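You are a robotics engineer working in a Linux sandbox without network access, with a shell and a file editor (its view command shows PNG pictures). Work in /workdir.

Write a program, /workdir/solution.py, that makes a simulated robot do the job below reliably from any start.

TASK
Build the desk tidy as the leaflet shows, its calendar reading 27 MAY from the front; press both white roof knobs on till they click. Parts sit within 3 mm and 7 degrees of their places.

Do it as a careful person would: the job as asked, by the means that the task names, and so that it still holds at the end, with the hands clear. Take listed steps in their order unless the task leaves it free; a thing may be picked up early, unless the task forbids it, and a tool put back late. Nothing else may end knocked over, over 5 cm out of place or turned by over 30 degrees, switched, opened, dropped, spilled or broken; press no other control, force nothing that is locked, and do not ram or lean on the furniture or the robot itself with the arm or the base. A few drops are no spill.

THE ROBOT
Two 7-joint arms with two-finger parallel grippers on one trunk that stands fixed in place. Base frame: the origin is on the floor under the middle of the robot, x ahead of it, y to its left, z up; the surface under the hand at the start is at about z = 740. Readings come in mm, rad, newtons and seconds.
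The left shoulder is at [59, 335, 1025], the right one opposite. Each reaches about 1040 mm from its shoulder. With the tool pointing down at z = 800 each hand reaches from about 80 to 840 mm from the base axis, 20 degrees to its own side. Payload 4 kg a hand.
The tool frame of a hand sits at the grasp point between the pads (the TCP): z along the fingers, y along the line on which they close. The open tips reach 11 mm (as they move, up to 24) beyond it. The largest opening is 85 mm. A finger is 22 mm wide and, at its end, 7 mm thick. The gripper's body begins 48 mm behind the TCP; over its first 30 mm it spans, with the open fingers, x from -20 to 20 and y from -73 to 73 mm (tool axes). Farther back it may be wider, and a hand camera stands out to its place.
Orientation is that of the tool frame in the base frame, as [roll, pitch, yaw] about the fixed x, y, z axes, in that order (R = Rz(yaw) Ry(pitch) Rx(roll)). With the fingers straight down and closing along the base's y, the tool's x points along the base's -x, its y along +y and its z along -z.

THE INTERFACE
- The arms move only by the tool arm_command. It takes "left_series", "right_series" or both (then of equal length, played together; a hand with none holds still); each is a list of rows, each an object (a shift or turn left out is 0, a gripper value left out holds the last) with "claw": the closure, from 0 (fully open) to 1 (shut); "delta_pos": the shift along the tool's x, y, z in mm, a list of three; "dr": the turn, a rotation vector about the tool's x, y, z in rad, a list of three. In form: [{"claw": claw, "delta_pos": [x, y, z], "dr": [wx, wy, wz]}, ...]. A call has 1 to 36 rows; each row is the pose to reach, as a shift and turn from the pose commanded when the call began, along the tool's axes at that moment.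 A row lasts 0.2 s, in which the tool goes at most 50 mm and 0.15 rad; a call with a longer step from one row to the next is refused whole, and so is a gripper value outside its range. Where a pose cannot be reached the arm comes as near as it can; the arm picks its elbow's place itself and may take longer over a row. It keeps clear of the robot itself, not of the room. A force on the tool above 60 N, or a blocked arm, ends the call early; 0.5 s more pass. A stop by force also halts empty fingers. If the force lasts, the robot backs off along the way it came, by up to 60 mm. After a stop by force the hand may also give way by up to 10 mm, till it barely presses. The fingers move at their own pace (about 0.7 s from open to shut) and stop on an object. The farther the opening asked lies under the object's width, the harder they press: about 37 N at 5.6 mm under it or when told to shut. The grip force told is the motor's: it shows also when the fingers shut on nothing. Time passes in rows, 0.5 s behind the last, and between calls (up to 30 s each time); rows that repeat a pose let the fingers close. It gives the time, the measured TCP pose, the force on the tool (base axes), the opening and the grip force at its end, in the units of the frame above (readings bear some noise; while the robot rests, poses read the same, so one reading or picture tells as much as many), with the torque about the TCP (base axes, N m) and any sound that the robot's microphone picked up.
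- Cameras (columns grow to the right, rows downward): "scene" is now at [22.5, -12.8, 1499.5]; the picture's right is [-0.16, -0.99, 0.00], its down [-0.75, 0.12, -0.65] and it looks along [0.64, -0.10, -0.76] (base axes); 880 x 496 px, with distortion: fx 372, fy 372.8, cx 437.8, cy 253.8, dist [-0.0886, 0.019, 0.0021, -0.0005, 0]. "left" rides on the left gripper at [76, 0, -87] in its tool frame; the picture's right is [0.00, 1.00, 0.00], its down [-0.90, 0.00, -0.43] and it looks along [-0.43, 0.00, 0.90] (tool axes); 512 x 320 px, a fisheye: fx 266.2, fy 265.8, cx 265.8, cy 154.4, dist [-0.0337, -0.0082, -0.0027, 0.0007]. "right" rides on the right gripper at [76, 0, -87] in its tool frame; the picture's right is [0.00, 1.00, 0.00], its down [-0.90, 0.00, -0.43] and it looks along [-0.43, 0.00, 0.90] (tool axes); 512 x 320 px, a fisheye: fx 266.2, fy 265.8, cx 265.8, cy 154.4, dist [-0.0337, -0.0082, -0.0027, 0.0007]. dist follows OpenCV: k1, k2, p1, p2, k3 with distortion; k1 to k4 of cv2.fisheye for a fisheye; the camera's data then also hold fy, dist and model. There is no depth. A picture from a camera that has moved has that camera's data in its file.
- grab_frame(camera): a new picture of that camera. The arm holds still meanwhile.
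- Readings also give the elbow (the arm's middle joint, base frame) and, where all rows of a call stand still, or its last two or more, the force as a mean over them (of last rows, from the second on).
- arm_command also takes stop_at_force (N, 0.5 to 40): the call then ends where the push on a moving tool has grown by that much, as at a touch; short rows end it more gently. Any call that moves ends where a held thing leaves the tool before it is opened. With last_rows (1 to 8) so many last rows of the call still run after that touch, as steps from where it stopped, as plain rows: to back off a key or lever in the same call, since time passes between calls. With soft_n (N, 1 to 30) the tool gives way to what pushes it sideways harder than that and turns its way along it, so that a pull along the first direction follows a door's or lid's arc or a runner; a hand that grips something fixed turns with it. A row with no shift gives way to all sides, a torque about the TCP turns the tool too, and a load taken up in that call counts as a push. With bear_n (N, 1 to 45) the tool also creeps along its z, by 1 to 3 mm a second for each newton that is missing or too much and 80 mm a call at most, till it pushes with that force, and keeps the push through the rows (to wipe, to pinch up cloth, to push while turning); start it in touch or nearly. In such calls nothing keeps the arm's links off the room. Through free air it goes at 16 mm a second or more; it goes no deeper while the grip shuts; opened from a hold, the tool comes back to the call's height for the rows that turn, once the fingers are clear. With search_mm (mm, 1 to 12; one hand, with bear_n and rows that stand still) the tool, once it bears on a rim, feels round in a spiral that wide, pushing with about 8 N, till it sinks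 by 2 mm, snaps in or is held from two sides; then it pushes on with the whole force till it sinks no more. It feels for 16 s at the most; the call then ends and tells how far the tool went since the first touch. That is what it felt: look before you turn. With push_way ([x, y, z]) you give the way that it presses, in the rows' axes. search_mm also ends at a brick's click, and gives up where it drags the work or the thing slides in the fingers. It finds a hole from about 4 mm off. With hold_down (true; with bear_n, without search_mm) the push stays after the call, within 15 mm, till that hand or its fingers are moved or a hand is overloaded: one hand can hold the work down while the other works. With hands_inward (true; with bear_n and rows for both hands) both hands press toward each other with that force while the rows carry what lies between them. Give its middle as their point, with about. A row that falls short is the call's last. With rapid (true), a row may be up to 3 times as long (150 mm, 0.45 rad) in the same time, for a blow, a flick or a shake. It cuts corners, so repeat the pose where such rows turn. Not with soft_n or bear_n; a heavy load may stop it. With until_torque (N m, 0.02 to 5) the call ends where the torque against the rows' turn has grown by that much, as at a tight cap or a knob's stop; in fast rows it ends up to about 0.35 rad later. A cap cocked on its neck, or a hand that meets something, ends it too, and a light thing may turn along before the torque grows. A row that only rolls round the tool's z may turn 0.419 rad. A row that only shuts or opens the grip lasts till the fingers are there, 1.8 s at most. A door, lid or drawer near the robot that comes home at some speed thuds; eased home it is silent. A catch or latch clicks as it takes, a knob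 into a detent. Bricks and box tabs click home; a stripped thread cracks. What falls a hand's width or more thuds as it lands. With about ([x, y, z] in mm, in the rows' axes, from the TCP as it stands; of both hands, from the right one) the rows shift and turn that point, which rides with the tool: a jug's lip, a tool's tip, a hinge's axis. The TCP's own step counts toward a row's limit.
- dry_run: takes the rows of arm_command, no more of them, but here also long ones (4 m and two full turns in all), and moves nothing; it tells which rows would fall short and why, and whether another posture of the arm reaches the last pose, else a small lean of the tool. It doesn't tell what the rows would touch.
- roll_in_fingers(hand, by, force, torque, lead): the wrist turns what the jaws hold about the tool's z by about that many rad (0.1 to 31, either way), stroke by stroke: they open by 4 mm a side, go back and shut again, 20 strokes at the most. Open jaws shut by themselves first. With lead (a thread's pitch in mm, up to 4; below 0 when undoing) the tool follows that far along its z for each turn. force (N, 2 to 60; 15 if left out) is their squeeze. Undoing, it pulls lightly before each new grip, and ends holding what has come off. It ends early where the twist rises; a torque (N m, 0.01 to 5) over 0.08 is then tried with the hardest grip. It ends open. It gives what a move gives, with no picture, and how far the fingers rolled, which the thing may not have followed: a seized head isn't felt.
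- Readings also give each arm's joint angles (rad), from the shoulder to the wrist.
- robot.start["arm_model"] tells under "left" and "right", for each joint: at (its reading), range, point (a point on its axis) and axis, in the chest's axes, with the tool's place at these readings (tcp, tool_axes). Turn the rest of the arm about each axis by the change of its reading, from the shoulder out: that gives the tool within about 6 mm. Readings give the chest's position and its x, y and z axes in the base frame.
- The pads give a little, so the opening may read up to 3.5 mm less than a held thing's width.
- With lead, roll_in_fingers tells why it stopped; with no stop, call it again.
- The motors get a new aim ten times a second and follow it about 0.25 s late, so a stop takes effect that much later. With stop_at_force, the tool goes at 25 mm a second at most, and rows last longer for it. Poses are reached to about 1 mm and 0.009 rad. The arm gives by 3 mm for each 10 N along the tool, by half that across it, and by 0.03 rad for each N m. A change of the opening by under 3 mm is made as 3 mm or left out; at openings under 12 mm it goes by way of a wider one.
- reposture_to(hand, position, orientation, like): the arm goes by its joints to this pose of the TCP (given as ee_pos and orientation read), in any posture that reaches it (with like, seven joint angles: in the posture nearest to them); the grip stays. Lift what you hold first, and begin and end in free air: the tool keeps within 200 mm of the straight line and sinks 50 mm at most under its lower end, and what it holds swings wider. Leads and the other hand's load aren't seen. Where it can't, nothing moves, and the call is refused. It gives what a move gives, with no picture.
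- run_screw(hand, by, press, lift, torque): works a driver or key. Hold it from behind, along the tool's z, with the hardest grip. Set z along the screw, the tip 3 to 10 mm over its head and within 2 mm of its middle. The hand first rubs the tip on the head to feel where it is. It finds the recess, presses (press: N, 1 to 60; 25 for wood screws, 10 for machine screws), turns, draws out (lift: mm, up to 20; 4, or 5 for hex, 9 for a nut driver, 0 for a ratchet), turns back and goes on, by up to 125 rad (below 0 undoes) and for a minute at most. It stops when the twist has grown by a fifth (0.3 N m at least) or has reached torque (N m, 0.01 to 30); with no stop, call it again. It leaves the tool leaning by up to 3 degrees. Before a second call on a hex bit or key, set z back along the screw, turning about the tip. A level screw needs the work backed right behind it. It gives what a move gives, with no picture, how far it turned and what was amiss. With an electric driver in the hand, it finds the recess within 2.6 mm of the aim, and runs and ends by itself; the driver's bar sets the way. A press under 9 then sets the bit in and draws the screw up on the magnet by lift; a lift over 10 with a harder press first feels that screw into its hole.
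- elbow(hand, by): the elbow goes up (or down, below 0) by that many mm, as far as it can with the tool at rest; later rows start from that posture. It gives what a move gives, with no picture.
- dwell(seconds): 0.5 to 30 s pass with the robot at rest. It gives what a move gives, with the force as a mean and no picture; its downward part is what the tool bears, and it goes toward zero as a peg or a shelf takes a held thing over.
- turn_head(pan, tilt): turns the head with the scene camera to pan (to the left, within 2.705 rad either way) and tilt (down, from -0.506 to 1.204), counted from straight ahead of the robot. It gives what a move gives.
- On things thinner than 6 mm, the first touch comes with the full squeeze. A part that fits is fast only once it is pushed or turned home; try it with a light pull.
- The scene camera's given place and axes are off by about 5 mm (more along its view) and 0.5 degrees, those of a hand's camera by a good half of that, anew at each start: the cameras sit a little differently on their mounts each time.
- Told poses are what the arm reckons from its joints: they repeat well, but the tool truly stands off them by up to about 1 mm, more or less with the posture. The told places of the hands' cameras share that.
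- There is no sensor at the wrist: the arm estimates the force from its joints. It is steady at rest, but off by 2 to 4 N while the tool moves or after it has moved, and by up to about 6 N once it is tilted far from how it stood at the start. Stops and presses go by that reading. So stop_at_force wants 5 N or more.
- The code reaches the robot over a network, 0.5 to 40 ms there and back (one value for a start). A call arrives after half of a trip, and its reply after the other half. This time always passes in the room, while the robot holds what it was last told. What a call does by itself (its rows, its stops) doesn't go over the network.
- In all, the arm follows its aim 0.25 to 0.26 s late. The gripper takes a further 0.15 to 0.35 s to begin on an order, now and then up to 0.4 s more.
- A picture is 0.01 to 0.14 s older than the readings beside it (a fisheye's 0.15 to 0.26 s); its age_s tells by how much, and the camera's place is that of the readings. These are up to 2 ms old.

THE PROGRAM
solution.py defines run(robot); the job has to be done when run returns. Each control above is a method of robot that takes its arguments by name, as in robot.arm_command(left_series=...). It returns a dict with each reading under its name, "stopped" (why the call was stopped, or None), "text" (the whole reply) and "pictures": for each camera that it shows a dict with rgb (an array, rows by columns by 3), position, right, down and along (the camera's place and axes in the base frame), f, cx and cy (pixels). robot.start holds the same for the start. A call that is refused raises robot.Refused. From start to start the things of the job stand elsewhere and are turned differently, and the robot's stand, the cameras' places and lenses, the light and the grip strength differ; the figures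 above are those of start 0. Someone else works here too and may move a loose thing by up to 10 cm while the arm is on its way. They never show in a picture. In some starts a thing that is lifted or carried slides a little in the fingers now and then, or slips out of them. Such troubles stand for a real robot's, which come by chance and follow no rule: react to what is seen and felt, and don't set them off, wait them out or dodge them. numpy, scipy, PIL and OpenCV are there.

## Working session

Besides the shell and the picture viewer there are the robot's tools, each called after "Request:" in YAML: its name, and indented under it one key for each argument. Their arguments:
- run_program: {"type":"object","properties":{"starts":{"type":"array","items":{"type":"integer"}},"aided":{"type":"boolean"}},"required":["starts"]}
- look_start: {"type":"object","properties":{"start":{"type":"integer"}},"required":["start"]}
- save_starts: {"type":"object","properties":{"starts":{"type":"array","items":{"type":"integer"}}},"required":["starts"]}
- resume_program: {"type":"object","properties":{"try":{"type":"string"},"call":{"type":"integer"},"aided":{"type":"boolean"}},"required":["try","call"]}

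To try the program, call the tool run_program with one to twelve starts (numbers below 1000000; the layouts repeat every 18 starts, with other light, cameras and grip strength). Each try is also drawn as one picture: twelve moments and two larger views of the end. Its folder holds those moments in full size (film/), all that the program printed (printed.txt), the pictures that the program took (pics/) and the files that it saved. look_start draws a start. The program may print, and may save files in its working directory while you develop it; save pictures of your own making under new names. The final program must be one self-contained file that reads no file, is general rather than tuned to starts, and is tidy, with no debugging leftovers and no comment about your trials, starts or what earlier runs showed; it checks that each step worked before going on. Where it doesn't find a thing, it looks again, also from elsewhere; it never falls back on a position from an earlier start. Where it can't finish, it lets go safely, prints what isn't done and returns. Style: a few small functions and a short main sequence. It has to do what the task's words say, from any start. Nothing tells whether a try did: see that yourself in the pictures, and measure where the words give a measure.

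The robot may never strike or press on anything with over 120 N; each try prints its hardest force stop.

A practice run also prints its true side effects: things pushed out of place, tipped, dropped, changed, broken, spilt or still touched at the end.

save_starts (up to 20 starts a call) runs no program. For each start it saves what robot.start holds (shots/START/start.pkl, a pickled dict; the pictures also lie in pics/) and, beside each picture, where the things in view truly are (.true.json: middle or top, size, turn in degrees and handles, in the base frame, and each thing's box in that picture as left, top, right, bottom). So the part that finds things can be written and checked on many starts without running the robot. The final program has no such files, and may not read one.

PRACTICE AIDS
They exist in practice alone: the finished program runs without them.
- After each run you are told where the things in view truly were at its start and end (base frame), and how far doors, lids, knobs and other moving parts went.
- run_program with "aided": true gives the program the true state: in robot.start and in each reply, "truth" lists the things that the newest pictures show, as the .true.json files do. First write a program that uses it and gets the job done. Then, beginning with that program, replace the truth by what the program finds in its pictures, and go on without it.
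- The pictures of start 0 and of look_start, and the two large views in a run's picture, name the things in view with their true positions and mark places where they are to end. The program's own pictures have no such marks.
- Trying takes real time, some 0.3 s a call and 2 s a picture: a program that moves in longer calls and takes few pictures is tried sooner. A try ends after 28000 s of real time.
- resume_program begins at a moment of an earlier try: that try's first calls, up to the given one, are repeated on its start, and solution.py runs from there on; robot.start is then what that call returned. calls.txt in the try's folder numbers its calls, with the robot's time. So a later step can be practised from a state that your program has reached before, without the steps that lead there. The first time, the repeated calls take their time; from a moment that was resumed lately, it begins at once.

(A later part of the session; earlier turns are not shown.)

```bash
cd /workdir/dev && cat src/17_parts.py src/20_vision.py
```

```text
# Printed marks as bitmaps: digits of 16 x 24 dots a mm apart, words of 48 x 12 dots 2/3 mm apart.
MARKS = {
    "0": "01800ff01ff83ffc7c3c781e781ef81ef81ef81ef81ff81ff81ff81ff81ff81ef81ef81e783e7c3c3ffc3ff80ff003c0",
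    "1": "01c007e00fe03fe07fe073e001e001e001e001e001e001e001e001e001e001e003e003e003f03ffe7fff7fff7fff7fff",
    "2": "000007f01ffc3ffe7c3e781e301f001e001e003e007e00fc01f803f007e00fc01f803f007e00ff00ffffffffffffffff",
    "3": "03c01ff83ffc7ffe7c3e781e001e001e003e00fc03f803f803fc007e003f001f301f781ff83f7fff7ffe3ffc1ff80000",
    "4": "00000078007c00fc01fc03fc03fc077c0e3c0e3c1c3c3c3c783c703cf03cf87effffffffffff00fe007e003e003e003c",
    "7": "ffffffffffffffff001f003e003c007c00f800f001f001e003e003c007c007c007800f800f800f800f800f800f800f80",
    "8": "07e01ff83ffc7c3e781e781e781e781e3c3c3ffc0ff00ff03ffc7c3e781ef81ff81ff81ff81f781e7c3e3ffc1ff807e0",
    "MAY": "00000020000001e1c070030001e3e0ff9f8003fff1ff3f8003fffffe3f0003fffffe3f00"
           "03fffffe3e0003ffffff3c0001ffffff3c0001ffff9e3c0001ff7f0c3c00001c0e000800",
    "JUNE": "07800ce0c7fc07cc1cf0effc03dc1cf8ef1801dc1cf8ef0001dc1cfcef0001dc1cffeffc"
            "01dc1cffeffc01dc1ce7ef00018c1ce7ef003f8f38e3ef803f87f8c3effe1e03e001c7fc",
    "JULY": "00c003c0081001ff07e01c3801ff07f01ef001ff87f00ff001ff87f007e001ff87f007c0"
            "01ff87f803c001ff8ff803c007fffffe03c00ff7fffe07c00fe3fffe07c00fc1f8f86180"}


def printed(text, depth, normal, up=Z):
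    """A printed face: its pose on the part and its marks at two dots a mm."""
    rows, scale = (24, 2) if len(text) == 1 else (12, 4 / 3)
    dots = np.unpackbits(np.frombuffer(bytes.fromhex(MARKS[text]), np.uint8)).reshape(rows, -1)
    marks = np.pad(cv2.resize(dots.astype(np.float32), None, fx=scale, fy=scale), 3)
    return aimed(depth * normal, normal, up), cv2.GaussianBlur(marks, (0, 0), 1)


Grip = namedtuple("Grip", "T width cost")


def grips(at, across, width, tilts=(0, 15, 30, 42), up=Z, play=11.0, cost=0.0):
    """Grips in a part's frame that close along across and reach down to at, leaning by each tilt either way."""
    found = []
    for tilt in sorted({side * t * DEG for t in tilts for side in (1, -1)}):
        back, rise = put(spin(across, tilt), up), 11 * np.sin(tilt)
        tips = at + abs(rise) * up - np.clip(rise, -play, play) * np.cross(across, up)
        found += [Grip(aimed(tips + back * tip_reach(width), -back, flip * across), width, cost + 3 * tilt ** 2)
                  for flip in (1, -1)]
    return found


def spare_grips(shape):
    """Grips across the whole of a shape, for each way it can lie."""
    found, middle = [], (shape.sharp[:, 0::2].min(0) + shape.sharp[:, 1::2].max(0)) / 2
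    for rest, across in itertools.product(shape.rests, AXES):
        if abs(rest[2, :3] @ across) < 0.1:
            up = unit(rest[2, :3] - across * (rest[2, :3] @ across))
            side, points = np.cross(across, up), shape.frame - middle
            span = points[np.abs(points @ side) < 12] @ across
            height = max((points @ up).max() - 16, 2 - put(rest, middle)[2])
            if np.ptp(span) < 79:
                found += grips(middle + up * height + across * (span.min() + span.max()) / 2, across, np.ptp(span),
                               (0, 20, 35, 55), up, np.ptp(points @ side) / 2 - 6, 0.5)
    return found


ONE_WAY = [np.eye(4)]
TWO_WAYS = [np.eye(4), spin(Z, np.pi)]
CUBE_WAYS = [pose(turn=R.round()) for R in Rotation.create_group("O").as_matrix()]
BAR_WAYS = [S for S in CUBE_WAYS if S[0, 0]]


class Part(Body):
    """A piece of the kit, and how it goes into the tidy.

    place is its pose there, same lists the turns of it that are as good, and holds the grips to set it with.
    way lists the poses, from its place, that it is led through; at the last one it is let go. With a push,
    it is then pushed home at that height. It is lined up with the part named in on, or else with the base.
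    """

    def __init__(self, name, shape, place, holds, same=ONE_WAY, way=ONE_WAY, push=None, on=None, prints=()):
        super().__init__(shape)
        self.name, self.place, self.same, self.way, self.push, self.on = name, place, same, way, push, on
        self.holds = [hold._replace(T=S @ hold.T) for S in (same if len(same) > 2 else ONE_WAY) for hold in holds]
        self.grips = self.holds + (spare_grips(shape) if len(shape.sharp) else [])
        self.prints, self.placed, self.home = prints, False, None


def rolled(x, z, angle, edge):
    """A shift, and a roll about the bottom edge at x = edge that lifts the other one."""
    return pose([x + edge, 0, z], Y * angle * DEG * np.sign(edge)) @ pose(-X * edge)


def kit():
    """The parts in the order of the leaflet."""
    sides = {"left": -1, "right": 1}
    bar_hold = grips(Z * 0, Y, 12, (0, 15))
    cube_hold = grips(Z * 2, Y, 36, (0, 15))
    return [
        Part("back wall", BACK_WALL, pose(24 * Y), [g for x in (0, -57, 57) for g in grips([x, 0, 54], Y, 6, (0, 15, 30, 40, 50), cost=abs(x) / 30)],
             TWO_WAYS),
        *(Part(f"{n} tall wall", tall_wall(s), pose([40.5 * s, -1, 0]), grips(64 * Z, X, 6)) for n, s in sides.items()),
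        *(Part(f"{n} end wall", END_WALL, pose([108.5 * s, -1, 0]), grips(52 * Z, X, 6)) for n, s in sides.items()),
        *(Part(f"{n} front panel", FRONT_PANEL, pose([80.5 * s, -26, 0], Z * np.pi * (s < 0)),
               grips([-6, 0, 52], Y, 6, (0, 15)) + grips([-6, 0, 58], Y, 6, (0, 15, 30), cost=1)) for n, s in sides.items()),
        *(Part(f"{n} divider", DIVIDER, pose([74.5 * s, -1, 0]),
               grips(53 * Z, X, 6) + grips(58 * Z, X, 6, cost=1), TWO_WAYS) for n, s in sides.items()),
        Part("drawer", DRAWER, pose(-8.5 * Y), grips([0, -26.5, 18.7], Y, 3.9, (0,)),
             way=[rolled(2, 28, 7, -31.5), rolled(2, 22, 7, -31.5), rolled(-0.8, 22, 7, -31.5),
                  pose([-0.8, 0, 22]), pose([0, 0, 15]), pose()]),
        Part("shelf", SHELF, pose([0, -9, 26]), grips([0, 11.45, 19], Y, 5.9, (0,)),
             way=[pose([0, -6, 0])], push=1.5),
        Part("green bar", bar("green"), pose([0, -6.5, 38]), bar_hold, BAR_WAYS, [pose(-20 * Y)], 5.5, "shelf"),
        Part("blue bar", bar("blue"), pose([0, -18.5, 38]), bar_hold, BAR_WAYS, [pose(-11.5 * Y)], 5.5, "shelf"),
        Part("white bar", bar("white"), pose([0, -30.5, 38]), grips(Z * 1.5, Y, 12, (0,)), way=[pose([0, -1.2, 5])],
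             push=5.5, on="shelf", prints=[printed("MAY", 6, -Y), printed("JUNE", 6, Z, Y), printed("JULY", 6, Y)]),
        Part("pink cube", cube("pink"), pose([-18.5, -19, 62]), cube_hold, on="shelf", way=[pose([4, -1, 50]), pose([4, -1, 4]), pose([-0.3, -1, 4]), pose([-0.3, -1, 0])],
             prints=[printed("2", 18, -Y), printed("0", 18, Z, Y), printed("1", 18, -X), printed("3", 18, X),
                     printed("4", 18, Y)]),
        Part("cream cube", cube("cream"), pose([18.5, -19, 62]), cube_hold, on="shelf", way=[pose([0, -1, 0])],
             prints=[printed("7", 18, -Y), printed("8", 18, -Z, -Y), printed("0", 18, -X, -Y)]),
        Part("roof", ROOF, pose([0, -10, 84]), grips(Z * -1, Y, 58, (0, 15, 30)), TWO_WAYS),
        *(Part(f"{n} knob", KNOB, pose([40.5 * s, -10, 96.5]), grips(-4.5 * Z, Y, 15),
               [spin(Z, a * DEG) for a in range(0, 360, 30)], on=f"{n} tall wall") for n, s in sides.items()),
        Part("flower", flower(), pose([0, -10, 90]), grips(20 * Z, Y, 6), TWO_WAYS, on="roof")]


# How the flat parts come packed in their rack.
RACKED = {"left end wall": pose([-110, 0, 0]), "left divider": pose([-66, 0, -8]), "left tall wall": pose([-22, 0, 0]),
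          "right end wall": pose([22, 0, 0]), "right divider": pose([66, 0, -8]), "right tall wall": pose([110, 0, 0]),
          "left front panel": pose([-79.2, -92, -8], Z * np.pi), "right front panel": pose([20.9, -92, -8]),
          "flower": pose([105, -92, 0])}


# ---------------------------------------------------------------- seeing

# Each colour as log(r / g) and log(b / g) off grey, and its least and greatest brightness over the table's.
COLOURS = {"table": (-0.13, 0.09, 0.3, 9), "blue": (-0.42, 0.38, 0, 9), "green": (-0.34, -0.38, 0, 9),
           "teal": (-0.65, -0.15, 0, 9), "pink": (0.43, 0.15, 0, 9), "purple": (0.25, 0.5, 0, 9),
           "wood": (0.15, -0.29, 0, 9), "cream": (0.08, -0.2, 0, 9), "yellow": (0.18, -0.75, 0, 9),
           "orange": (0.5, -0.55, 0, 9), "white": (0, -0.02, 0, 9), "paper": (0.02, -0.05, 0.55, 9),
           "dark": (-0.02, 0.03, 0, 0.85)}


class Camera(Body):
    """What a camera's views share: the small error of its mount, and how it shows grey and the table."""

    def __init__(self):
        super().__init__(None, np.eye(4))
        self.grey, self.bright = None, None


def picture_pose(picture):
    u, _, vt = np.linalg.svd(np.c_[picture["right"], picture["down"], picture["along"]])
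    return pose(picture["position"], u @ vt)


class View:
    """A picture with the camera's pose and lens, and the robot's own bodies that stand in it."""

    def __init__(self, picture, told, camera, own=()):
        self.told, self.camera, self.own = told, camera, list(own)
        self.focal = np.array([picture["f"], picture.get("fy", picture["f"])])
        self.centre = np.array([picture["cx"], picture["cy"]])
        self.dist = np.asarray(picture.get("dist", np.zeros(5)), float)
        self.fisheye = picture.get("model") == "fisheye"
        self.rgb = cv2.GaussianBlur(picture["rgb"].astype(np.float32), (0, 0), 0.6)
        self.logs, self.maps = np.log(self.rgb + 4), {}
        if camera.grey is None:
            self.balance()

    @property
    def T(self):
        return self.told @ self.camera.T

    @property
    def eye(self):
        return self.T[:3, 3]

    def seen_from(self, frame):
        """The same view with all poses given in another frame."""
        view = copy.copy(self)
        view.told, view.own = inv(frame) @ self.told, [Body(b.shape, inv(frame) @ b.T) for b in self.own[:1]]
        return view

    def lens(self, q):
        """Pixels of points in the camera's own frame."""
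        xy, z, k = q[..., :2], q[..., 2:], self.dist
        if self.fisheye:
            r = np.linalg.norm(xy, axis=-1, keepdims=True) + 1e-9
            t = np.minimum(np.arctan2(r, z), 1.4)
            xy = xy / r * t * np.polyval([*k[3::-1], 1], t * t)
        else:
            xy = np.clip(xy / np.maximum(z, 1e-3), -2, 2)
            r2 = (xy ** 2).sum(-1, keepdims=True)
            xy = xy * (np.polyval([k[4], k[1], k[0], 1], r2) + 2 * xy @ k[[3, 2], None]) + r2 * k[[3, 2]]
        return xy * self.focal + self.centre

    def pixels(self, points):
        return self.lens(put(inv(self.T), points))

    def slope(self, points):
        """Pixels per mm along the base's axes, as (n, 2, 3)."""
        uv = self.pixels(points[..., None, :] + np.r_[AXES, -AXES] / 2)
        return np.swapaxes(uv[..., :3, :] - uv[..., 3:, :], -1, -2)

    def sees(self, points, bodies=()):
        uv = self.pixels(points)
        ok = (uv > 4).all(1) & (uv < np.array(self.rgb.shape[1::-1]) - 5).all(1)
        if self.fisheye:
            ok &= np.linalg.norm(uv - self.centre, axis=1) < 245
        for body in [*self.own, *bodies]:
            ok[ok] = ~body.hides(points[ok], self.eye)
        return ok

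    def sample(self, uv, image=None):
        return cv2.remap(self.rgb if image is None else image, np.ascontiguousarray(uv, np.float32), None,
                         cv2.INTER_LINEAR, borderMode=cv2.BORDER_REPLICATE)

    def balance(self):
        """Learns the camera's colour cast from the bluer half of the table's middle."""
        spots = np.mgrid[340:700:10, -250:300:10, TABLE_TOP:TABLE_TOP + 1].reshape(3, -1).T
        logs = self.sample(self.pixels(spots[self.sees(spots)])[None], self.logs)[0]
        blue = logs[:, 2] - logs[:, 0]
        table = np.median(logs[blue >= np.percentile(blue, 60)], axis=0)
        self.camera.grey, self.camera.bright = table[[0, 2]] - table[1] - [-0.15, 0.11], table.mean()

    def likeness(self, colour):
        """For each pixel, how well it shows the colour, from 0 to 1."""
        if colour not in self.maps:
            *hue, least, most = COLOURS[colour]
            tint = np.insert(hue + self.camera.grey, 1, 0)
            darkest, top = self.logs[..., [tint.argmin()]], np.log(max(np.percentile(self.rgb, 99.8), 230) + 4)
            top = top if colour in ("wood", "cream") else np.inf
            hue, seen = (logs[..., [0, 2]] - logs[..., [1]] - self.camera.grey
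                         for logs in (np.minimum(darkest + tint - tint.min(), top), self.logs))
            size = np.linalg.norm(hue, axis=-1, keepdims=True) + 1e-6
            depth = np.clip((seen * hue).sum(-1, keepdims=True) / size ** 2, 0.7, 1.4)
            like = np.exp(-((seen - depth * hue) ** 2 / (0.085 + 0.1 * size) ** 2).sum(-1))
            like *= np.clip((top - darkest[..., 0]) / 0.06, 0, 1)
            light = np.exp(self.logs.mean(-1) - self.camera.bright)
            like *= (light > least) & (light < most)
            if colour == "white":
                around = cv2.medianBlur(self.rgb[..., 0].astype(np.uint8), 91 if self.fisheye else 21)
                like *= np.clip((self.logs[..., 0] - np.log(around + 4.0) - 0.03) / 0.12, 0, 1)
            self.maps[colour] = like.astype(np.float32)
        return self.maps[colour]

    def grain(self, blur):
        """Edge strength and direction about each pixel, as a vector at twice the edge's angle."""
        if blur not in self.maps:
            gx, gy = (cv2.Sobel(self.rgb, cv2.CV_32F, i, 1 - i) / 4 for i in (1, 0))
            twice = np.dstack([(gy * gy - gx * gx).sum(-1), -2 * (gx * gy).sum(-1)])
            floor = (10 + 0.1 * self.rgb.mean(-1, keepdims=True)) ** 2
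            twice /= np.linalg.norm(twice, axis=-1, keepdims=True) + floor
            self.maps[blur] = cv2.GaussianBlur(twice, (0, 0), blur)
        return self.maps[blur]

    def edge_points(self, body, bodies):
        """The body's edge points that are in sight, in its own frame."""
        edges = body.shape.outline(put(inv(body.T), self.eye))
        return edges[self.sees(put(body.T, edges[:, :3]), bodies)]

    def face_points(self, body, bodies):
        """The body's surface points that face the camera in plain sight, and their colours."""
        faces, colours = body.shape.faces
        points, normals = put(body.T, faces[:, :3]), faces[:, 3:] @ body.T[:3, :3].T
        ok = ((self.eye - points) * normals).sum(1) > 0.3 * np.linalg.norm(self.eye - points, axis=1)
        ok[ok] = self.sees(points[ok], bodies)
        return points[ok], colours[ok]

    def traces(self, T, edges):
        """Edge points in the base frame, with their slopes and their directions in the picture."""
        points = put(T, edges[:, :3])
        slope = self.slope(points)
        tangent = np.einsum("nij,nj->ni", slope, edges[:, 3:] @ T[:3, :3].T)
        return points, slope, tangent / (np.linalg.norm(tangent, axis=1, keepdims=True) + 1e-9)

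    def nearest_edges(self, uv, tangent, reach):
        """Offsets across each edge point to the likeliest picture edge, and their strength (0 to 1)."""
        t = np.arange(-reach - 1.5, reach + 1.6, 0.5)
        line = uv[:, None] + t[:, None] * (tangent[:, ::-1] * [-1, 1])[:, None]
        profile = sum(self.sample(line + s * tangent[:, None]) for s in (-1.5, -0.5, 0.5, 1.5)) / 4
        step = np.linalg.norm(profile[:, 3:] - profile[:, :-3], axis=2)
        t = t[1:-2] + 0.25
        a, b, c = step[:, :-2], step[:, 1:-1], step[:, 2:]
        floor = 4 + 0.04 * profile.mean((1, 2))[:, None]
        strength = np.where((b > a) & (b >= c) & (b > floor), b / (b + 3 * floor), 0)
        best = (strength * np.exp(-(t[1:-1] / reach) ** 2)).argmax(1)
        a, b, c, strength = (v[np.arange(len(uv)), best] for v in (a, b, c, strength))
        return t[1:-1][best] + 0.25 * (a - c) / np.minimum(a - 2 * b + c, -1e-6), strength


def motion_terms(across, points, T):
    """Pixels per shift and turn of the frame T, along its own axes."""
    g = across @ T[:3, :3]
    return np.c_[g, np.cross(put(inv(T), points), g)]


def fit(views, bodies, free, others=(), reaches=(5, 4, 3, 2, 1.5, 1.5)):
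    """Moves bodies and camera mounts till the models' edges lie on those in the pictures.

    free maps each of them to its leeway (three shifts, three turns); others only hide things.
    Returns for each body the share of its edge points in sight that lie on a picture edge.
    """
    index = {thing: slice(6 * i, 6 * i + 6) for i, thing in enumerate(free)}
    first = {thing: thing.local for thing in free}
    prior = 1 / np.concatenate([np.broadcast_to(s, 6) for s in free.values()]) ** 2
    for k, reach in enumerate(reaches):
        if k % 3 == 0:
            shown = {(v, b): v.edge_points(b, [*bodies, *others]) for v in views for b in bodies}
        A, y, strengths, agree = [np.zeros((0, len(prior)))], [[]], [[]], {b: [[]] for b in bodies}
        for (view, body), edges in shown.items():
            if len(edges):
                points, slope, tangent = view.traces(body.T, edges)
                offset, strength = view.nearest_edges(view.pixels(points), tangent, reach)
                across = np.einsum("ni,nij->nj", tangent[:, ::-1] * [-1, 1], slope)
                rows = np.zeros((len(points), len(prior)))
                for thing in {body, body.parent} & set(free):
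                    rows[:, index[thing]] = motion_terms(across, points, thing.T)
                if view.camera in free:
                    rows[:, index[view.camera]] = -motion_terms(across, points, view.T)
                A.append(rows), y.append(offset), strengths.append(strength)
                agree[body].append((strength > 0) & (np.abs(offset) < 0.8))
        A, y, strengths = np.vstack(A), np.concatenate(y), np.concatenate(strengths)
        drift = np.concatenate([twist(inv(first[thing]) @ thing.local) for thing in free])
        step = np.zeros(len(prior))
        for scale in (reach, reach / 2, reach / 4, reach / 4):
            w = 4 * strengths / (1 + ((y - A @ step) / scale) ** 2) ** 2
            step = np.linalg.solve(A.T * w @ A + np.diag(prior), A.T @ (w * y) - prior * drift)
        for thing, i in index.items():
            thing.local = thing.local @ pose(step[i][:3], step[i][3:])
    return [np.concatenate(agree[b]).sum() / max(len(np.concatenate(agree[b])), 12) for b in bodies]


def match(view, bodies, shifts=np.zeros((1, 3)), others=(), blur=1.0):
    """How well the bodies, shifted by each of the shifts, agree with the picture's colours and edges."""
    def under(points, slope, image):
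        return view.sample(view.pixels(points)[:, None] + np.swapaxes(slope @ shifts.T, 1, 2), image)

    hues, lines = [np.zeros((2, len(shifts)))], [np.zeros((4, len(shifts)))]
    for body in bodies:
        points, colours = view.face_points(body, [*bodies, *others])
        for colour in set(colours):
            some = points[colours == colour][::1 + len(points) // 100]
            hues.append(under(some, view.slope(some), view.likeness(colour)))
        edges = view.edge_points(body, [*bodies, *others])
        if len(edges):
            points, slope, t = view.traces(body.T, edges[::1 + len(edges) // 120])
            twice = np.c_[t[:, 0] ** 2 - t[:, 1] ** 2, 2 * t[:, 0] * t[:, 1]]
            lines.append(np.maximum(np.einsum("nsk,nk->ns", under(points, slope, view.grain(blur)), twice), 0))
    return np.vstack(hues).mean(0) * np.vstack(lines).mean(0)


def search(view, bodies, starts, span, others=()):
    """Slides the first body, with its children, about each start pose; gives (score, pose), best first."""
    root, kept, found = bodies[0], bodies[0].local, []
    size = max(2 * np.linalg.norm(starts[0][:3, 3] - view.eye) / view.focal[0], span / 8)
    n = int(span / size + 0.01)
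    shifts = size * np.mgrid[-n:n + 1, -n:n + 1, 0:1].reshape(3, -1).T
    for T in starts:
        root.T = T
        scores = match(view, bodies, shifts, others, blur=1.0 if span < 8 * size else 2.0)
        found.append((scores.max(), pose(shifts[scores.argmax()]) @ T))
    root.local = kept
    return sorted(found, key=lambda f: -f[0])


def blobs(view, shape, rest, table, known):
    """The likeliest places on the table, by colour, for a shape that stands as in rest at any heading."""
    like = np.max([view.likeness(c) for c in set(shape.colours) - {None}], axis=0)
    for body in known:
        rim = np.array([-1, 1]) * (4 if view.fisheye or body.shape is not LEAFLET else 15)
        for box in body.shape.boxes:
            corners = put(body.T, list(itertools.product(*box.reshape(3, 2) + rim)))
            cv2.fillConvexPoly(like, cv2.convexHull(view.pixels(corners).round().astype(np.int32)), 0)
    cell, corners = 3, put(rest, shape.corners)
    level = corners[:, 2].mean()
    grid = np.moveaxis(np.mgrid[-400:400:cell, -600:600:cell, 0:1][..., 0], 0, -1) + [*table.T[:2, 3], level]
    behind = view.eye + (grid - view.eye) * (view.eye[2] - TABLE_TOP) / (view.eye[2] - level)
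    seen = view.sees(grid.reshape(-1, 3)).reshape(grid.shape[:2])
    seen &= (np.abs(put(inv(table.T), behind)[..., :2]) < TABLE.hi[:2] - 12).all(-1)
    flat, best = view.sample(view.pixels(grid), like) * seen, -np.inf
    slant = np.average(grid, (0, 1), flat + 1e-9 * seen + 1e-15) - view.eye
    for turn in np.arange(0, np.pi, np.pi / 18):
        p = put(spin(Z, turn), corners - corners.mean(0))
        p = (p - p[:, 2:] * np.clip(slant / slant[2], -1.5, 1.5))[:, 1::-1] / cell
        half = int(np.abs(p).max()) + 5
        inner = np.zeros((2 * half + 1, 2 * half + 1))
        cv2.fillConvexPoly(inner, cv2.convexHull((p + half).round().astype(np.int32)), 1)
        rim = cv2.dilate(inner, np.ones((7, 7))) - inner
        best = np.maximum(best, cv2.filter2D(flat, -1, inner / inner.sum() - 0.7 * rim / rim.sum()))
    peaks = np.argwhere((best == cv2.dilate(best, np.ones((13, 13)))) & (best > 0.02))
    return [grid[i, j] for i, j in sorted(peaks, key=lambda p: -best[p[0], p[1]])]


def hue_share(views, body, others):
    """How well the body's faces show their colours in the views, from 0 to 1."""
    found = [np.zeros(2)]
    for view in views:
        points, colours = view.face_points(body, [body, *others])
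        found += [view.sample(view.pixels(points[colours == c])[None], view.likeness(c))[0] for c in set(colours)]
    return np.concatenate(found).mean()


def legibility(views, body, prints, others):
    """How well the marks on the body's faces agree with the prints, each (pose of the face, bitmap)."""
    total = 0.0
    for view, (face, marks) in itertools.product(views, prints):
        T, (h, w) = body.T @ face, marks.shape
        facing = T[:3, 2] @ unit(view.eye - T[:3, 3])
        row, column = np.mgrid[:h, :w]
        points = put(T, np.dstack([column - (w - 1) / 2, (h - 1) / 2 - row, 0 * row]) / 2)
        if facing > 0.3 and view.sees(points[::h - 1, ::w - 1].reshape(-1, 3), others).all():
            ink = -view.sample(view.pixels(points), view.logs).mean(-1)
            total += facing * (cv2.matchTemplate(ink, marks[1:-1, 1:-1], cv2.TM_CCOEFF_NORMED).max() - 0.6)
    return total
```

```bash
cd /workdir/dev && cat src/30_arm.py src/40_desk.py src/50_find.py
```

```text
# ---------------------------------------------------------------- the arms

UPPER_ARM, FOREARM, HAND = 420.8, 314.3, 309.5
JOINT_LOW = np.array([-2.9, -1.9, -3.0, 0.16, -1.75, -1.95, -2.8])
JOINT_HIGH = np.array([2.9, 1.9, 3.0, 2.42, 1.75, 1.95, 2.8])
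OPEN = 85


class Arm:
    """One arm with its gripper and camera."""

    def __init__(self, robot, name):
        self.robot, self.name = robot, name
        self.side = 1 if name == "left" else -1
        self.signs = np.array([-self.side, 1, self.side, 1, self.side, 1, self.side])
        self.shoulder = np.array(robot.start["chest position"]) + [60, 330 * self.side, 0]
        self.rest = aimed([210, 410 * self.side, 1050], -Z, -Y)
        self.read(robot.start)
        self.aim, self.held = self.T, None
        self.mount = inv(self.T) @ picture_pose(robot.start["pictures"][name])
        self.camera, self.calibrated = Camera(), False

    def read(self, reply):
        turn = Rotation.from_euler("xyz", reply[self.name + "_orientation"]).as_matrix()
        self.T = pose(reply[self.name + "_ee_pos"], turn)
        self.q = np.array(reply[self.name + "_joint angles"]) * self.signs
        self.width = reply[self.name + "_grip_width"]
        self.force = np.array(reply[self.name + "_contact_force"])
        self.reply = reply

    def posture(self, T):
        """Joint angles with the elbow up for one pose or many; NaN where they would near a limit."""
        d = T[..., :3, 3] - HAND * T[..., :3, 2] - self.shoulder
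        span = np.linalg.norm(d, axis=-1)
        bend = np.arccos(np.clip((span ** 2 - UPPER_ARM ** 2 - FOREARM ** 2) / (2 * UPPER_ARM * FOREARM), -1, 1))
        lean = np.arccos(d[..., 2] / span) - np.arctan2(FOREARM * np.sin(bend), UPPER_ARM + FOREARM * np.cos(bend))
        swing = np.arctan2(d[..., 1], d[..., 0])
        forearm = Rotation.from_euler("ZY", np.c_[swing.ravel(), np.ravel(lean + bend)]).inv().as_matrix()
        M = forearm.reshape(T[..., :3, :3].shape) @ T[..., :3, :3] * [-1, -1, 1]
        s = np.where(M[..., 0, 2] > 0, 1, -1)
        q = np.stack([swing, lean, 0 * s, bend, np.arctan2(s * M[..., 1, 2], s * M[..., 0, 2]),
                      s * np.arccos(np.clip(M[..., 2, 2], -1, 1)), np.arctan2(s * M[..., 2, 1], -s * M[..., 2, 0])], -1)
        ok = ((q > JOINT_LOW) & (q < JOINT_HIGH)).all(-1) & (np.abs(q[..., 5]) > 0.25)
        return np.where(ok[..., None], q, np.nan)

    def tool_at(self, q):
        T = pose(self.shoulder)
        for axis, angle, length in zip((Z, Y, Z, Y, Z, Y, Z), q, (0, UPPER_ARM, 0, FOREARM, 0, HAND, 0)):
            T = T @ spin(axis, angle) @ pose(Z * length)
        return T @ spin(Z, np.pi)

    def strain(self, T):
        """How awkward poses are for this arm; infinite where they are out of reach."""
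        bend, roll, pitch, twirl = np.moveaxis(self.posture(T)[..., 3:], -1, 0)
        over = np.stack([0.6 - bend, bend - 2.1, abs(roll) - 0.6, 0.7 - pitch, pitch - 1.7, abs(twirl) - 1.9], -1)
        return np.nan_to_num(np.maximum(over, 0) @ [4, 3, 1, 2, 4, 1] + 0.1 * abs(twirl), nan=np.inf, posinf=np.inf)

    def detour(self, T):
        """The largest joint turn from here to each pose."""
        return np.nan_to_num(np.abs(self.posture(T) - self.q).max(-1))

    def lifted(self, T, height):
        """The pose raised to a height, and shifted toward the shoulder or away if it must be."""
        inward = unit((self.shoulder - T[:3, 3]) * [1, 1, 0])
        tries = [pose(inward * d + Z * (height - T[2, 3])) @ T for d in (0, 30, -30, 60, -60, 100, 150)]
        return next((U for U in tries if self.strain(U) < np.inf), T)

    def bodies(self, T, width=None):
        """The hand and what it holds, with the tool at T."""
        hand = Body(gripper(round(self.width if width is None else width)), T)
        return [hand, Body(self.held.shape, T @ self.held.local)] if self.held else [hand]

    def jump(self, T):
        """Goes by the joints, through free air."""
        self.read(self.robot.reposture_to(hand=self.name, position=T[:3, 3].tolist(),
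                                          orientation=Rotation.from_matrix(T[:3, :3]).as_euler("xyz").tolist(),
                                          like=(self.posture(T) * self.signs).tolist()))
        self.aim = self.T if self.reply["stopped"] else T
        return not self.reply["stopped"]

    def move(self, *poses, step=30.0, width=None, **options):
        """Goes straight from pose to pose; returns whether the last one was reached without a stop."""
        path = [self.aim]
        for T in poses:
            A, d = path[-1], twist(inv(path[-1]) @ T)
            n = int(max(np.linalg.norm(d[:3]) / step, np.linalg.norm(d[3:]) / min(0.1, step / 80))) + 1
            path += [A @ pose(d[:3] * k / n, d[3:] * k / n) for k in range(1, n + 1)]
        claw = {} if width is None else {"claw": float(np.clip(1 - width / OPEN, 0, 1))}
        for i in range(1, len(path), 36):
            shifts = [twist(inv(self.aim) @ T).tolist() for T in path[i:i + 36]]
            rows = [{"delta_pos": d[:3], "dr": d[3:], **claw} for d in shifts]
            self.read(self.robot.arm_command(**{self.name + "_series": rows}, **options))
            self.aim = self.T if self.reply["stopped"] else path[i + len(rows) - 1]
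            if self.reply["stopped"]:
                return False
        return True

    def feel(self, *poses, force=10):
        """Goes slowly, and stops at a touch."""
        return self.move(*poses, step=2.5, stop_at_force=force)

    def grip(self, width):
        self.move(self.aim, width=width)

    def look(self):
        self.read(self.robot.dwell(seconds=0.5))
        picture = self.robot.grab_frame(camera=self.name)["pictures"][self.name]
        own = [Body(gripper(round(self.width), 1), self.T), *self.bodies(self.T)[1:]]
        return View(picture, self.T @ self.mount, self.camera, own)


# ---------------------------------------------------------------- the desk: what is where, and moving about

STILL = [0.01] * 3 + [1e-4] * 3
MOUNT = [3, 3, 3, 0.006, 0.006, 0.006]


class Desk:
    """Both arms, and all that is known to stand on the table."""

    def __init__(self, robot):
        self.robot, self.head = robot, Camera()
        self.arms = [Arm(robot, name) for name in HANDS]
        self.table, self.leaflet, self.mat, self.rack, self.stand, self.base = (
            Body(shape) for shape in (TABLE, LEAFLET, MAT, RACK, STAND, BASE))
        self.walls = Body(WALLS, np.eye(4), self.table)
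        self.parts = {part.name: part for part in kit()}

    def tidy(self):
        return [self.base, *(part for part in self.parts.values() if part.placed)]

    def things(self, *without):
        """What stands on the table, as far as it has been found."""
        every = [self.leaflet, self.mat, self.rack, self.stand, self.base, *self.parts.values()]
        without = [*without, *(arm.held for arm in self.arms)]
        return [body for body in every if body.local is not None and body not in without]

    def goal(self, part):
        under = self.parts.get(part.on)
        return (under.T @ inv(under.place) if under else self.base.T) @ part.place

    def floor(self, point):
        """The height of the table, or of the mat on it, under a point."""
        on_mat = self.mat.local is not None and MAT.holds(put(inv(self.mat.T), point) * [1, 1, 0] + Z)
        return TABLE_TOP + MAT.hi[2] * on_mat

    def room(self, bodies, *without, enough=25.0):
        """The least distance from the bodies to anything in the room."""
        fixed = [self.table, self.walls] if self.table.local is not None else []
        return min(body.clearance(self.things(*without) + fixed, enough) for body in bodies)

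    def free_space(self, *without):
        """A function that tells how far points on the table are from its edge and from the things on it."""
        cell, corner = 3, self.table.T[:2, 3] - 900
        free = np.zeros((600, 600), np.uint8)
        for body in [self.table, *self.things(*without)]:
            outline = (put(body.T, body.shape.corners)[:, :2] - corner) / cell
            cv2.fillConvexPoly(free, cv2.convexHull(outline.round().astype(np.int32)), int(body is self.table))
        gaps = cell * cv2.distanceTransform(free, cv2.DIST_L2, 5).T
        return lambda points: gaps[tuple(np.moveaxis((points[..., :2] - corner) / cell + 0.5, -1, 0).astype(int))]

    def headroom(self, shape, T, *without, gap=15.0):
        """How far a shape at T has to rise till it can be carried off."""
        for rise in range(150, -1, -3):
            if self.room([Body(shape, raised(T, rise))], *without, enough=gap) < gap:
                return rise + 3
        return 0

    def lift(self, part):
        """How far a part is to be lifted to be over its neighbours."""
        near = [body for body in self.things(part, self.leaflet) if part.clearance([body], 45) < 45]
        top = max([TABLE_TOP, *(put(body.T, body.shape.corners)[:, 2].max() for body in near)])
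        return max(top - put(part.T, part.shape.corners)[:, 2].min() + 15, 35)

    def swept_room(self, arm, start, end):
        """The least room along a move by the joints."""
        if np.isnan(start + end).any():
            return -np.inf
        count = int(np.abs(end - start) @ [25, 25, 10, 20, 12, 12, 6]) + 3
        return min(self.room(arm.bodies(arm.tool_at(q))) for q in np.linspace(start, end, count))

    def travel(self, arm, T, width=None):
        """Takes the hand through free air to T, over whatever is in the way; the other arm makes way first."""
        for other in self.arms:
            if other is not arm and T is not arm.rest:
                self.park(other)
        if width is not None and abs(arm.width - width) > 3:
            arm.grip(width)
        wanted, best = min(self.room(arm.bodies(arm.aim)), self.room(arm.bodies(T)), 22) - 4, (-np.inf, [])
        for height in (0, 860, 910, 960, 1010, 1070):
            route = [arm.lifted(U, height) for U in (arm.aim, T) if U[2, 3] < height] + [T]
            joints = [arm.q, *map(arm.posture, route)]
            room = min(self.swept_room(arm, *leg) for leg in zip(joints, joints[1:]))
            best = max(best, (room, route), key=lambda b: b[0])
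            if room >= wanted:
                break
        NOTE("travel", arm.name, len(best[1]), best[0], wanted) if best[0] < wanted else None
        if best[0] < min(wanted, 5):
            raise Trouble(f"the {arm.name} arm has no free way")
        for U in best[1]:
            if not arm.jump(U):
                raise Mishap(f"the {arm.name} arm was stopped: {arm.reply['stopped']}")

    def park(self, arm):
        if arm.aim is not arm.rest:
            self.travel(arm, arm.rest)
            arm.aim = arm.rest

    def viewpoints(self, arm, point, distance, variety=1.0, without=()):
        """Tool poses from which the hand's camera sees a point, each as unlike those before it as is handy."""
        choices = np.array(list(itertools.product((1, 1.2, 1.45), (15, 33, 50), *[range(0, 360, 30)] * 2)))
        eyes = np.tile(np.eye(4), (len(choices), 1, 1))
        eyes[:, :3, :3] = Rotation.from_euler("ZYZ", choices[:, [2, 1, 3]] - [0, 180, 0], degrees=True).as_matrix()
        eyes[:, :3, 3] = point - eyes[:, :3, 2] * distance * choices[:, :1]
        tools = eyes @ inv(arm.mount)
        costs = (0.5 * arm.strain(tools) + 0.3 * arm.detour(tools) + 3 * (1 + tools[:, 2, 2])
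                 + 4 * choices[:, 0] + abs(choices[:, 1] - 33) / 30)
        costs[~(arm.posture(tools)[:, 5] > 0.35) | (tools[:, 2, 2] > -0.5)] = np.inf
        novelty = np.full(len(tools), 1.7)
        while costs.min() < np.inf:
            i = np.argmin(costs - variety * novelty)
            T, costs[i] = tools[i], np.inf
            eye = (T @ arm.mount)[:3, 3]
            hidden = any(body.hides(np.array([point]), eye)[0] for body in self.things(*without))
            if not hidden and self.room(arm.bodies(T, OPEN), enough=30) >= 30:
                yield T
                novelty = np.minimum(novelty, Rotation.from_matrix(T[:3, :3].T @ tools[:, :3, :3]).magnitude())

    def stereo(self, arm, baseline=50):
        """Two pictures: one from here and one from a step aside."""
        views = [arm.look()]
        steps = [pose(put(spin(Z, a * DEG), X * baseline) + 10 * Z) @ arm.aim for a in range(0, 360, 45)]
        across = [abs((T[:3, 3] - arm.aim[:3, 3]) @ arm.aim[:3, 1]) / baseline for T in steps]
        costs = [arm.strain(T) - self.room(arm.bodies(T)) / 2 - 3 * a for T, a in zip(steps, across)]
        if min(costs) < np.inf:
            arm.move(steps[np.argmin(costs)])
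            views.append(arm.look())
        return views


# ---------------------------------------------------------------- finding things

def spot(desk, view, bodies, rests, headings, count=3, span=16, outline=None):
    """Likely poses for a body and its children anywhere on the table, as (score, pose), best first."""
    outline, known, found = outline or bodies[0].shape, desk.things(*bodies), []
    masked = [body for body in known if body is not desk.mat]
    for rest in rests:
        rest = pose(-put(rest, outline.middle) * [1, 1, 0]) @ rest
        places = blobs(view, outline, raised(rest, TABLE_TOP + 3), desk.table, masked)
        for place in places[:count]:
            starts = [pose([*place[:2], desk.floor(place)], Z * a * DEG) @ rest for a in headings]
            found += search(view, bodies, starts, span, known)[:1]
    return sorted(found, key=lambda f: -f[0])


def polish(desk, view, bodies, T):
    """Sets a body that stands level to the pose near T that suits one view best."""
    root, others = bodies[0], desk.things(*bodies)
    root.T = search(view, bodies, [turned(T, a * DEG) for a in (-4, -2, 0, 2, 4)], 12, others)[0][1]
    pivot = Body(None, pose(root.T[:3, 3]))
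    models = [Body(body.shape, inv(pivot.T) @ body.T, pivot) for body in bodies]
    fit([view], models, {pivot: [5, 5, 0.1, 1e-4, 1e-4, 0.05]}, others, (3, 2, 1.5))
    root.T = models[0].T


def overview(desk, pan=-0.05):
    """A picture of the whole table from the head, with the arms out of the way."""
    for arm in desk.arms:
        desk.park(arm)
    desk.robot.turn_head(pan=pan, tilt=0.9)
    picture = desk.robot.grab_frame(camera="scene")["pictures"]["scene"]
    desk.head_turn = picture_pose(picture)[:3, :3]
    return View(picture, picture_pose(picture), desk.head, [arm.bodies(arm.T)[0] for arm in desk.arms])


def find_leaflet(desk, view):
    """Finds the leaflet that leans at the back, in a copy of the view that is rid of the fine print."""
    plain, leaflet, results = copy.copy(view), desk.leaflet, []
    plain.rgb = cv2.morphologyEx(view.rgb, cv2.MORPH_CLOSE, np.ones((13, 13)))
    plain.logs, plain.maps, others = np.log(plain.rgb + 4), {}, desk.things(leaflet)
    for x, y in itertools.product((160, 200), (-30, 50, 130)):
        starts = [desk.table.T @ pose([x, y, 0], Z * a * DEG) @ spin(Y, 29.5 * DEG) for a in range(-9, 10, 3)]
        leaflet.T = search(plain, [leaflet], starts, 40, others)[0][1]
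        share = fit([plain], [leaflet], {leaflet: [8, 8, 0.1, 0.003, 0.01, 0.05]}, others, (6, 4, 2, 1.5))[0]
        results.append((share, leaflet.T))
    leaflet.T = max(results, key=lambda r: r[0])[1]


def find_furniture(desk, view):
    """Finds the table, the mat, the rack, the base, the back wall and the leaflet; tells whether all were seen."""
    table, rack, wall = desk.table, desk.rack, desk.parts["back wall"]
    table.T = search(view, [table], [pose([x, y, TABLE_TOP]) for x in (570, 650, 730) for y in (-80, 0, 80)], 44)[0][1]
    fit([view], [table], {table: [20, 20, 0.1, 1e-4, 1e-4, 0.01], desk.head: [4, 4, 6, 0.008, 0.008, 0.008]})
    racked = [Body(desk.parts[name].shape, T, rack) for name, T in RACKED.items()]
    load = Shape([(-120, 110, -92, 38, 0, 70, colour) for colour in ("teal", "purple", "yellow", "pink")])
    for bodies, height, headings, outline in (([desk.mat], 0, range(-12, 13, 3), None),
                                              ([rack, *racked], 12, range(-135, -44, 5), load),
                                              ([desk.base], 13, range(0, 180, 4), None),
                                              ([wall, Body(STAND, np.eye(4), wall)], 12, range(-130, -50, 4), None)):
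        found = spot(desk, view, bodies, [pose(Z * height)], headings, 2, 30, outline)
        if not found or found[0][0] < 0.03:
            return False
        polish(desk, view, bodies, found[0][1])
        for name, body in zip(RACKED, racked * (bodies[0] is rack)):
            desk.parts[name].T = desk.parts[name].home = body.T
    desk.stand.T = wall.home = wall.T
    find_leaflet(desk, view)
    return True


def headings_for(shape):
    return [0] if shape is KNOB else range(0, 90 if np.ptp(shape.size) == 0 else 360, 10)


def survey(desk):
    """Finds everything roughly with the head's camera."""
    for pan in (-0.05, 0.15, -0.25):
        view = overview(desk, pan)
        if find_furniture(desk, view):
            return find_loose(desk, view)
    raise Trouble("the kit is not in sight")


def find_loose(desk, view):
    """Finds the parts that lie about, plain colours before those that could be mistaken."""
    loose = [part for part in desk.parts.values() if part.home is None and not part.placed]
    for part in loose:
        part.local = None
    for part in sorted(loose, key=lambda p: (p.shape.colours[-1] not in ("pink", "green", "blue"), -p.shape.size[:2].prod())):
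        found = spot(desk, view, [part], part.shape.rests[:1], headings_for(part.shape), 4)
        if found and found[0][0] > 0.02:
            polish(desk, view, [part], found[0][1])


def settle(desk, views, part, guesses):
    """Fits a part to the views from each guess; keeps the best pose if it is a good one."""
    others, results = desk.things(part), []
    for T in guesses:
        pivot = Body(None, pose(put(T, part.shape.middle)))
        model = Body(part.shape, inv(pivot.T) @ T, pivot)
        turns = [1e-4] * 3 if part.shape is KNOB else [0.04, 0.04, 0.1]
        fit(views, [model], {pivot: [5, 5, 5, *turns]}, others, (6, 5, 4, 3, 2, 2, 1.5, 1.5))
        share = min(fit([view], [model], {pivot: STILL}, others, (1.5,))[0] for view in views)
        results.append((share, hue_share(views, model, others), model.T))
    share, hue, T = max(results, key=lambda r: r[0] * (r[1] + 0.3), default=(0, 0, None))
    NOTE("settle", part.name, share, hue, len(guesses))
    if share < 0.45 or hue < 0.25:
        return False
    part.parent, part.local = None, T
    return True


def read_prints(desk, views, part):
    """Turns a bar's or a cube's pose to the one that its printed faces show; tells whether they were clear."""
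    ways = CUBE_WAYS if np.ptp(part.shape.size) == 0 else BAR_WAYS
    scores = [legibility(views, Body(part.shape, part.T @ S), part.prints, desk.things(part)) for S in ways]
    part.T = part.T @ ways[np.argmax(scores)]
    NOTE("prints", part.name, np.sort(scores)[::-1][:3], part.T[2, :3])
    return max(scores) > np.sort(scores)[-2] + 0.05


def recognise(desk, views, part):
    """Measures a part that is in the views near where it is believed to be."""
    others, T, middle = desk.things(part), part.T, part.shape.middle
    flips = [0] if part.home is not None or part.shape not in (DRAWER, SHELF) else [0, 90, 180, 270]
    wobble = [0] if part.shape is KNOB else range(-6, 7, 3) if part.home is not None else range(-18, 19, 6)
    guesses = sorted((search(views[0], [part], [turned(T, (a + b) * DEG, middle) for b in wobble], 24, others)[0]
                      for a in flips), key=lambda f: -f[0])
    return settle(desk, views, part, [T for _, T in guesses[:3]])


def handiest(desk, point):
    """The arm to look at a point with."""
    return min(desk.arms, key=lambda arm: np.linalg.norm((point - arm.shoulder)[:2]) + 80 * (arm.aim is arm.rest))


def lookouts(desk, near):
    """Ever wider views of the table: about a point, from the head, then all over with the hands."""
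    def from_hand(point, count):
        arm = ready(desk, handiest(desk, point))
        for T in itertools.islice(desk.viewpoints(arm, point, 300, without=[desk.mat]), count):
            desk.travel(arm, T, OPEN)
            yield arm.look()

    if near is not None:
        yield from from_hand(np.r_[near[:2], TABLE_TOP + 15], 2)
    yield overview(desk)
    for y, x in itertools.product((-450, -230, 0, 230, 450), (-280, -70, 140)):
        yield from from_hand(put(desk.table.T, [x, y, 15]), 1)


def guesses(desk, part):
    """Where a part may be: first where it is believed to be, then whatever looks like it."""
    tried, near = [], None
    if part.local is not None:
        near = part.middle
        yield part.T
    for view in lookouts(desk, near):
        part.local, part.home = None, None
        rests = part.shape.rests[:1] if part.prints or "bar" in part.name else part.shape.rests
        for score, T in spot(desk, view, [part], rests, headings_for(part.shape))[:2]:
            NOTE("guess", part.name, score, T[:3, 3])
            if score > 0.06 and sum(np.linalg.norm(T[:3, 3] - p) < 15 for p in tried) < 2:
                tried.append(T[:3, 3])
                yield T


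def find(desk, part):
    """Measures where a part lies, looking further afield if need be; gives the arm and the views."""
    for T in guesses(desk, part):
        part.parent, part.local = None, T
        arm = ready(desk, handiest(desk, part.middle))
        point = part.middle if part.home is None else put(part.T, part.shape.middle + Z * part.shape.size[2] / 3)
        views = []
        distance = 150 + part.shape.size.max() / 2
        for spot_ in itertools.islice(desk.viewpoints(arm, point, distance, without=[part]), 3):
            desk.travel(arm, spot_, OPEN)
            views = desk.stereo(arm) + views
            if not recognise(desk, views, part):
                break
            if not part.prints or read_prints(desk, views, part):
                return views
    raise Trouble(f"the {part.name} is not to be found")


def measure_tidy(desk, views, camera=None):
    """Fits the base and the parts in it to the views; gives each one's share of edges seen."""
    tidy = desk.tidy()
    free = {desk.base: [4, 4, 0.5, 0.002, 0.002, 0.04], **{part: [0.15] * 3 + [0.003] * 3 for part in tidy[1:]}}
    free.update({camera: MOUNT} if camera else {})
    others = desk.things(*tidy)
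    if camera:
        fit(views, tidy, {desk.base: free[desk.base], camera: MOUNT}, others, (10, 8, 6, 5, 4, 3))
    else:
        fit(views, tidy, {desk.base: free[desk.base]}, others, (5, 4, 3))
    shares = fit(views, tidy, free, others, (2, 1.5, 1.5))
    NOTE("tidy", np.round(shares, 2), desk.base.T[:3, 3], heading(desk.base.T) / DEG)
    return shares


def find_tidy(desk, views, camera=None):
    """Like measure_tidy, after a search round the believed pose; the bare base may also lie the other way round."""
    tidy, results = desk.tidy(), []
    T, mount = desk.base.T, views[0].camera.local
    for flip in (0, 180) if len(tidy) == 1 else (0,):
        views[0].camera.local = mount
        starts = [turned(T, (flip + a) * DEG) for a in range(-6, 7, 2)]
        desk.base.T = search(views[0], tidy, starts, 24, desk.things(*tidy))[0][1]
        results.append((np.mean(measure_tidy(desk, views, camera)), desk.base.T, views[0].camera.local))
    share, desk.base.T, views[0].camera.local = max(results, key=lambda r: r[0])
    return share > 0.5


def ready(desk, arm):
    """The arm, after its camera's mount has been measured from several views of the tidy."""
    for _ in range(3):
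        if arm.calibrated:
            return arm
        places = desk.viewpoints(arm, desk.base.T[:3, 3], 240 + 40 * len(desk.tidy()[1:2]), 4, desk.tidy())
        views, rough = [], desk.base.middle
        for T in sorted(itertools.islice(places, 5), key=lambda T: arm.posture(T)[6]):
            desk.travel(arm, T, OPEN)
            views.append(arm.look())
        arm.calibrated = len(views) > 2 and find_tidy(desk, views, arm.camera)
        NOTE("mount", arm.name, len(views), twist(arm.camera.T) / [1, 1, 1, DEG, DEG, DEG], desk.base.middle - rough)
        if not arm.calibrated:
            arm.camera.local = np.eye(4)
            spot_tidy(desk)
        elif len(desk.tidy()) == 1 and sum(a.calibrated for a in desk.arms) == 1:
            correct_survey(desk, (desk.base.middle - rough) * [1, 1, 0])
    raise Trouble("the base is not to be found")


def correct_survey(desk, shift):
    """Shifts all that only the head's camera has seen by the error that it made on the base."""
    if np.linalg.norm(shift) < 25:
        desk.head.local = desk.head.local @ pose(shift @ desk.head_turn)
        for body in [desk.table, *desk.things(desk.base)]:
            body.T = pose(shift) @ body.T


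def spot_tidy(desk):
    """Finds the tidy anew, roughly, with the head's camera."""
    view, tidy = overview(desk), desk.tidy()
    starts = [pose([x, y, 0]) @ turned(desk.base.T, a * DEG)
              for x in (-70, 0, 70) for y in (-70, 0, 70) for a in range(-40, 41, 8)]
    polish(desk, view, tidy, search(view, tidy, starts, 36, desk.things(*tidy))[0][1])
```

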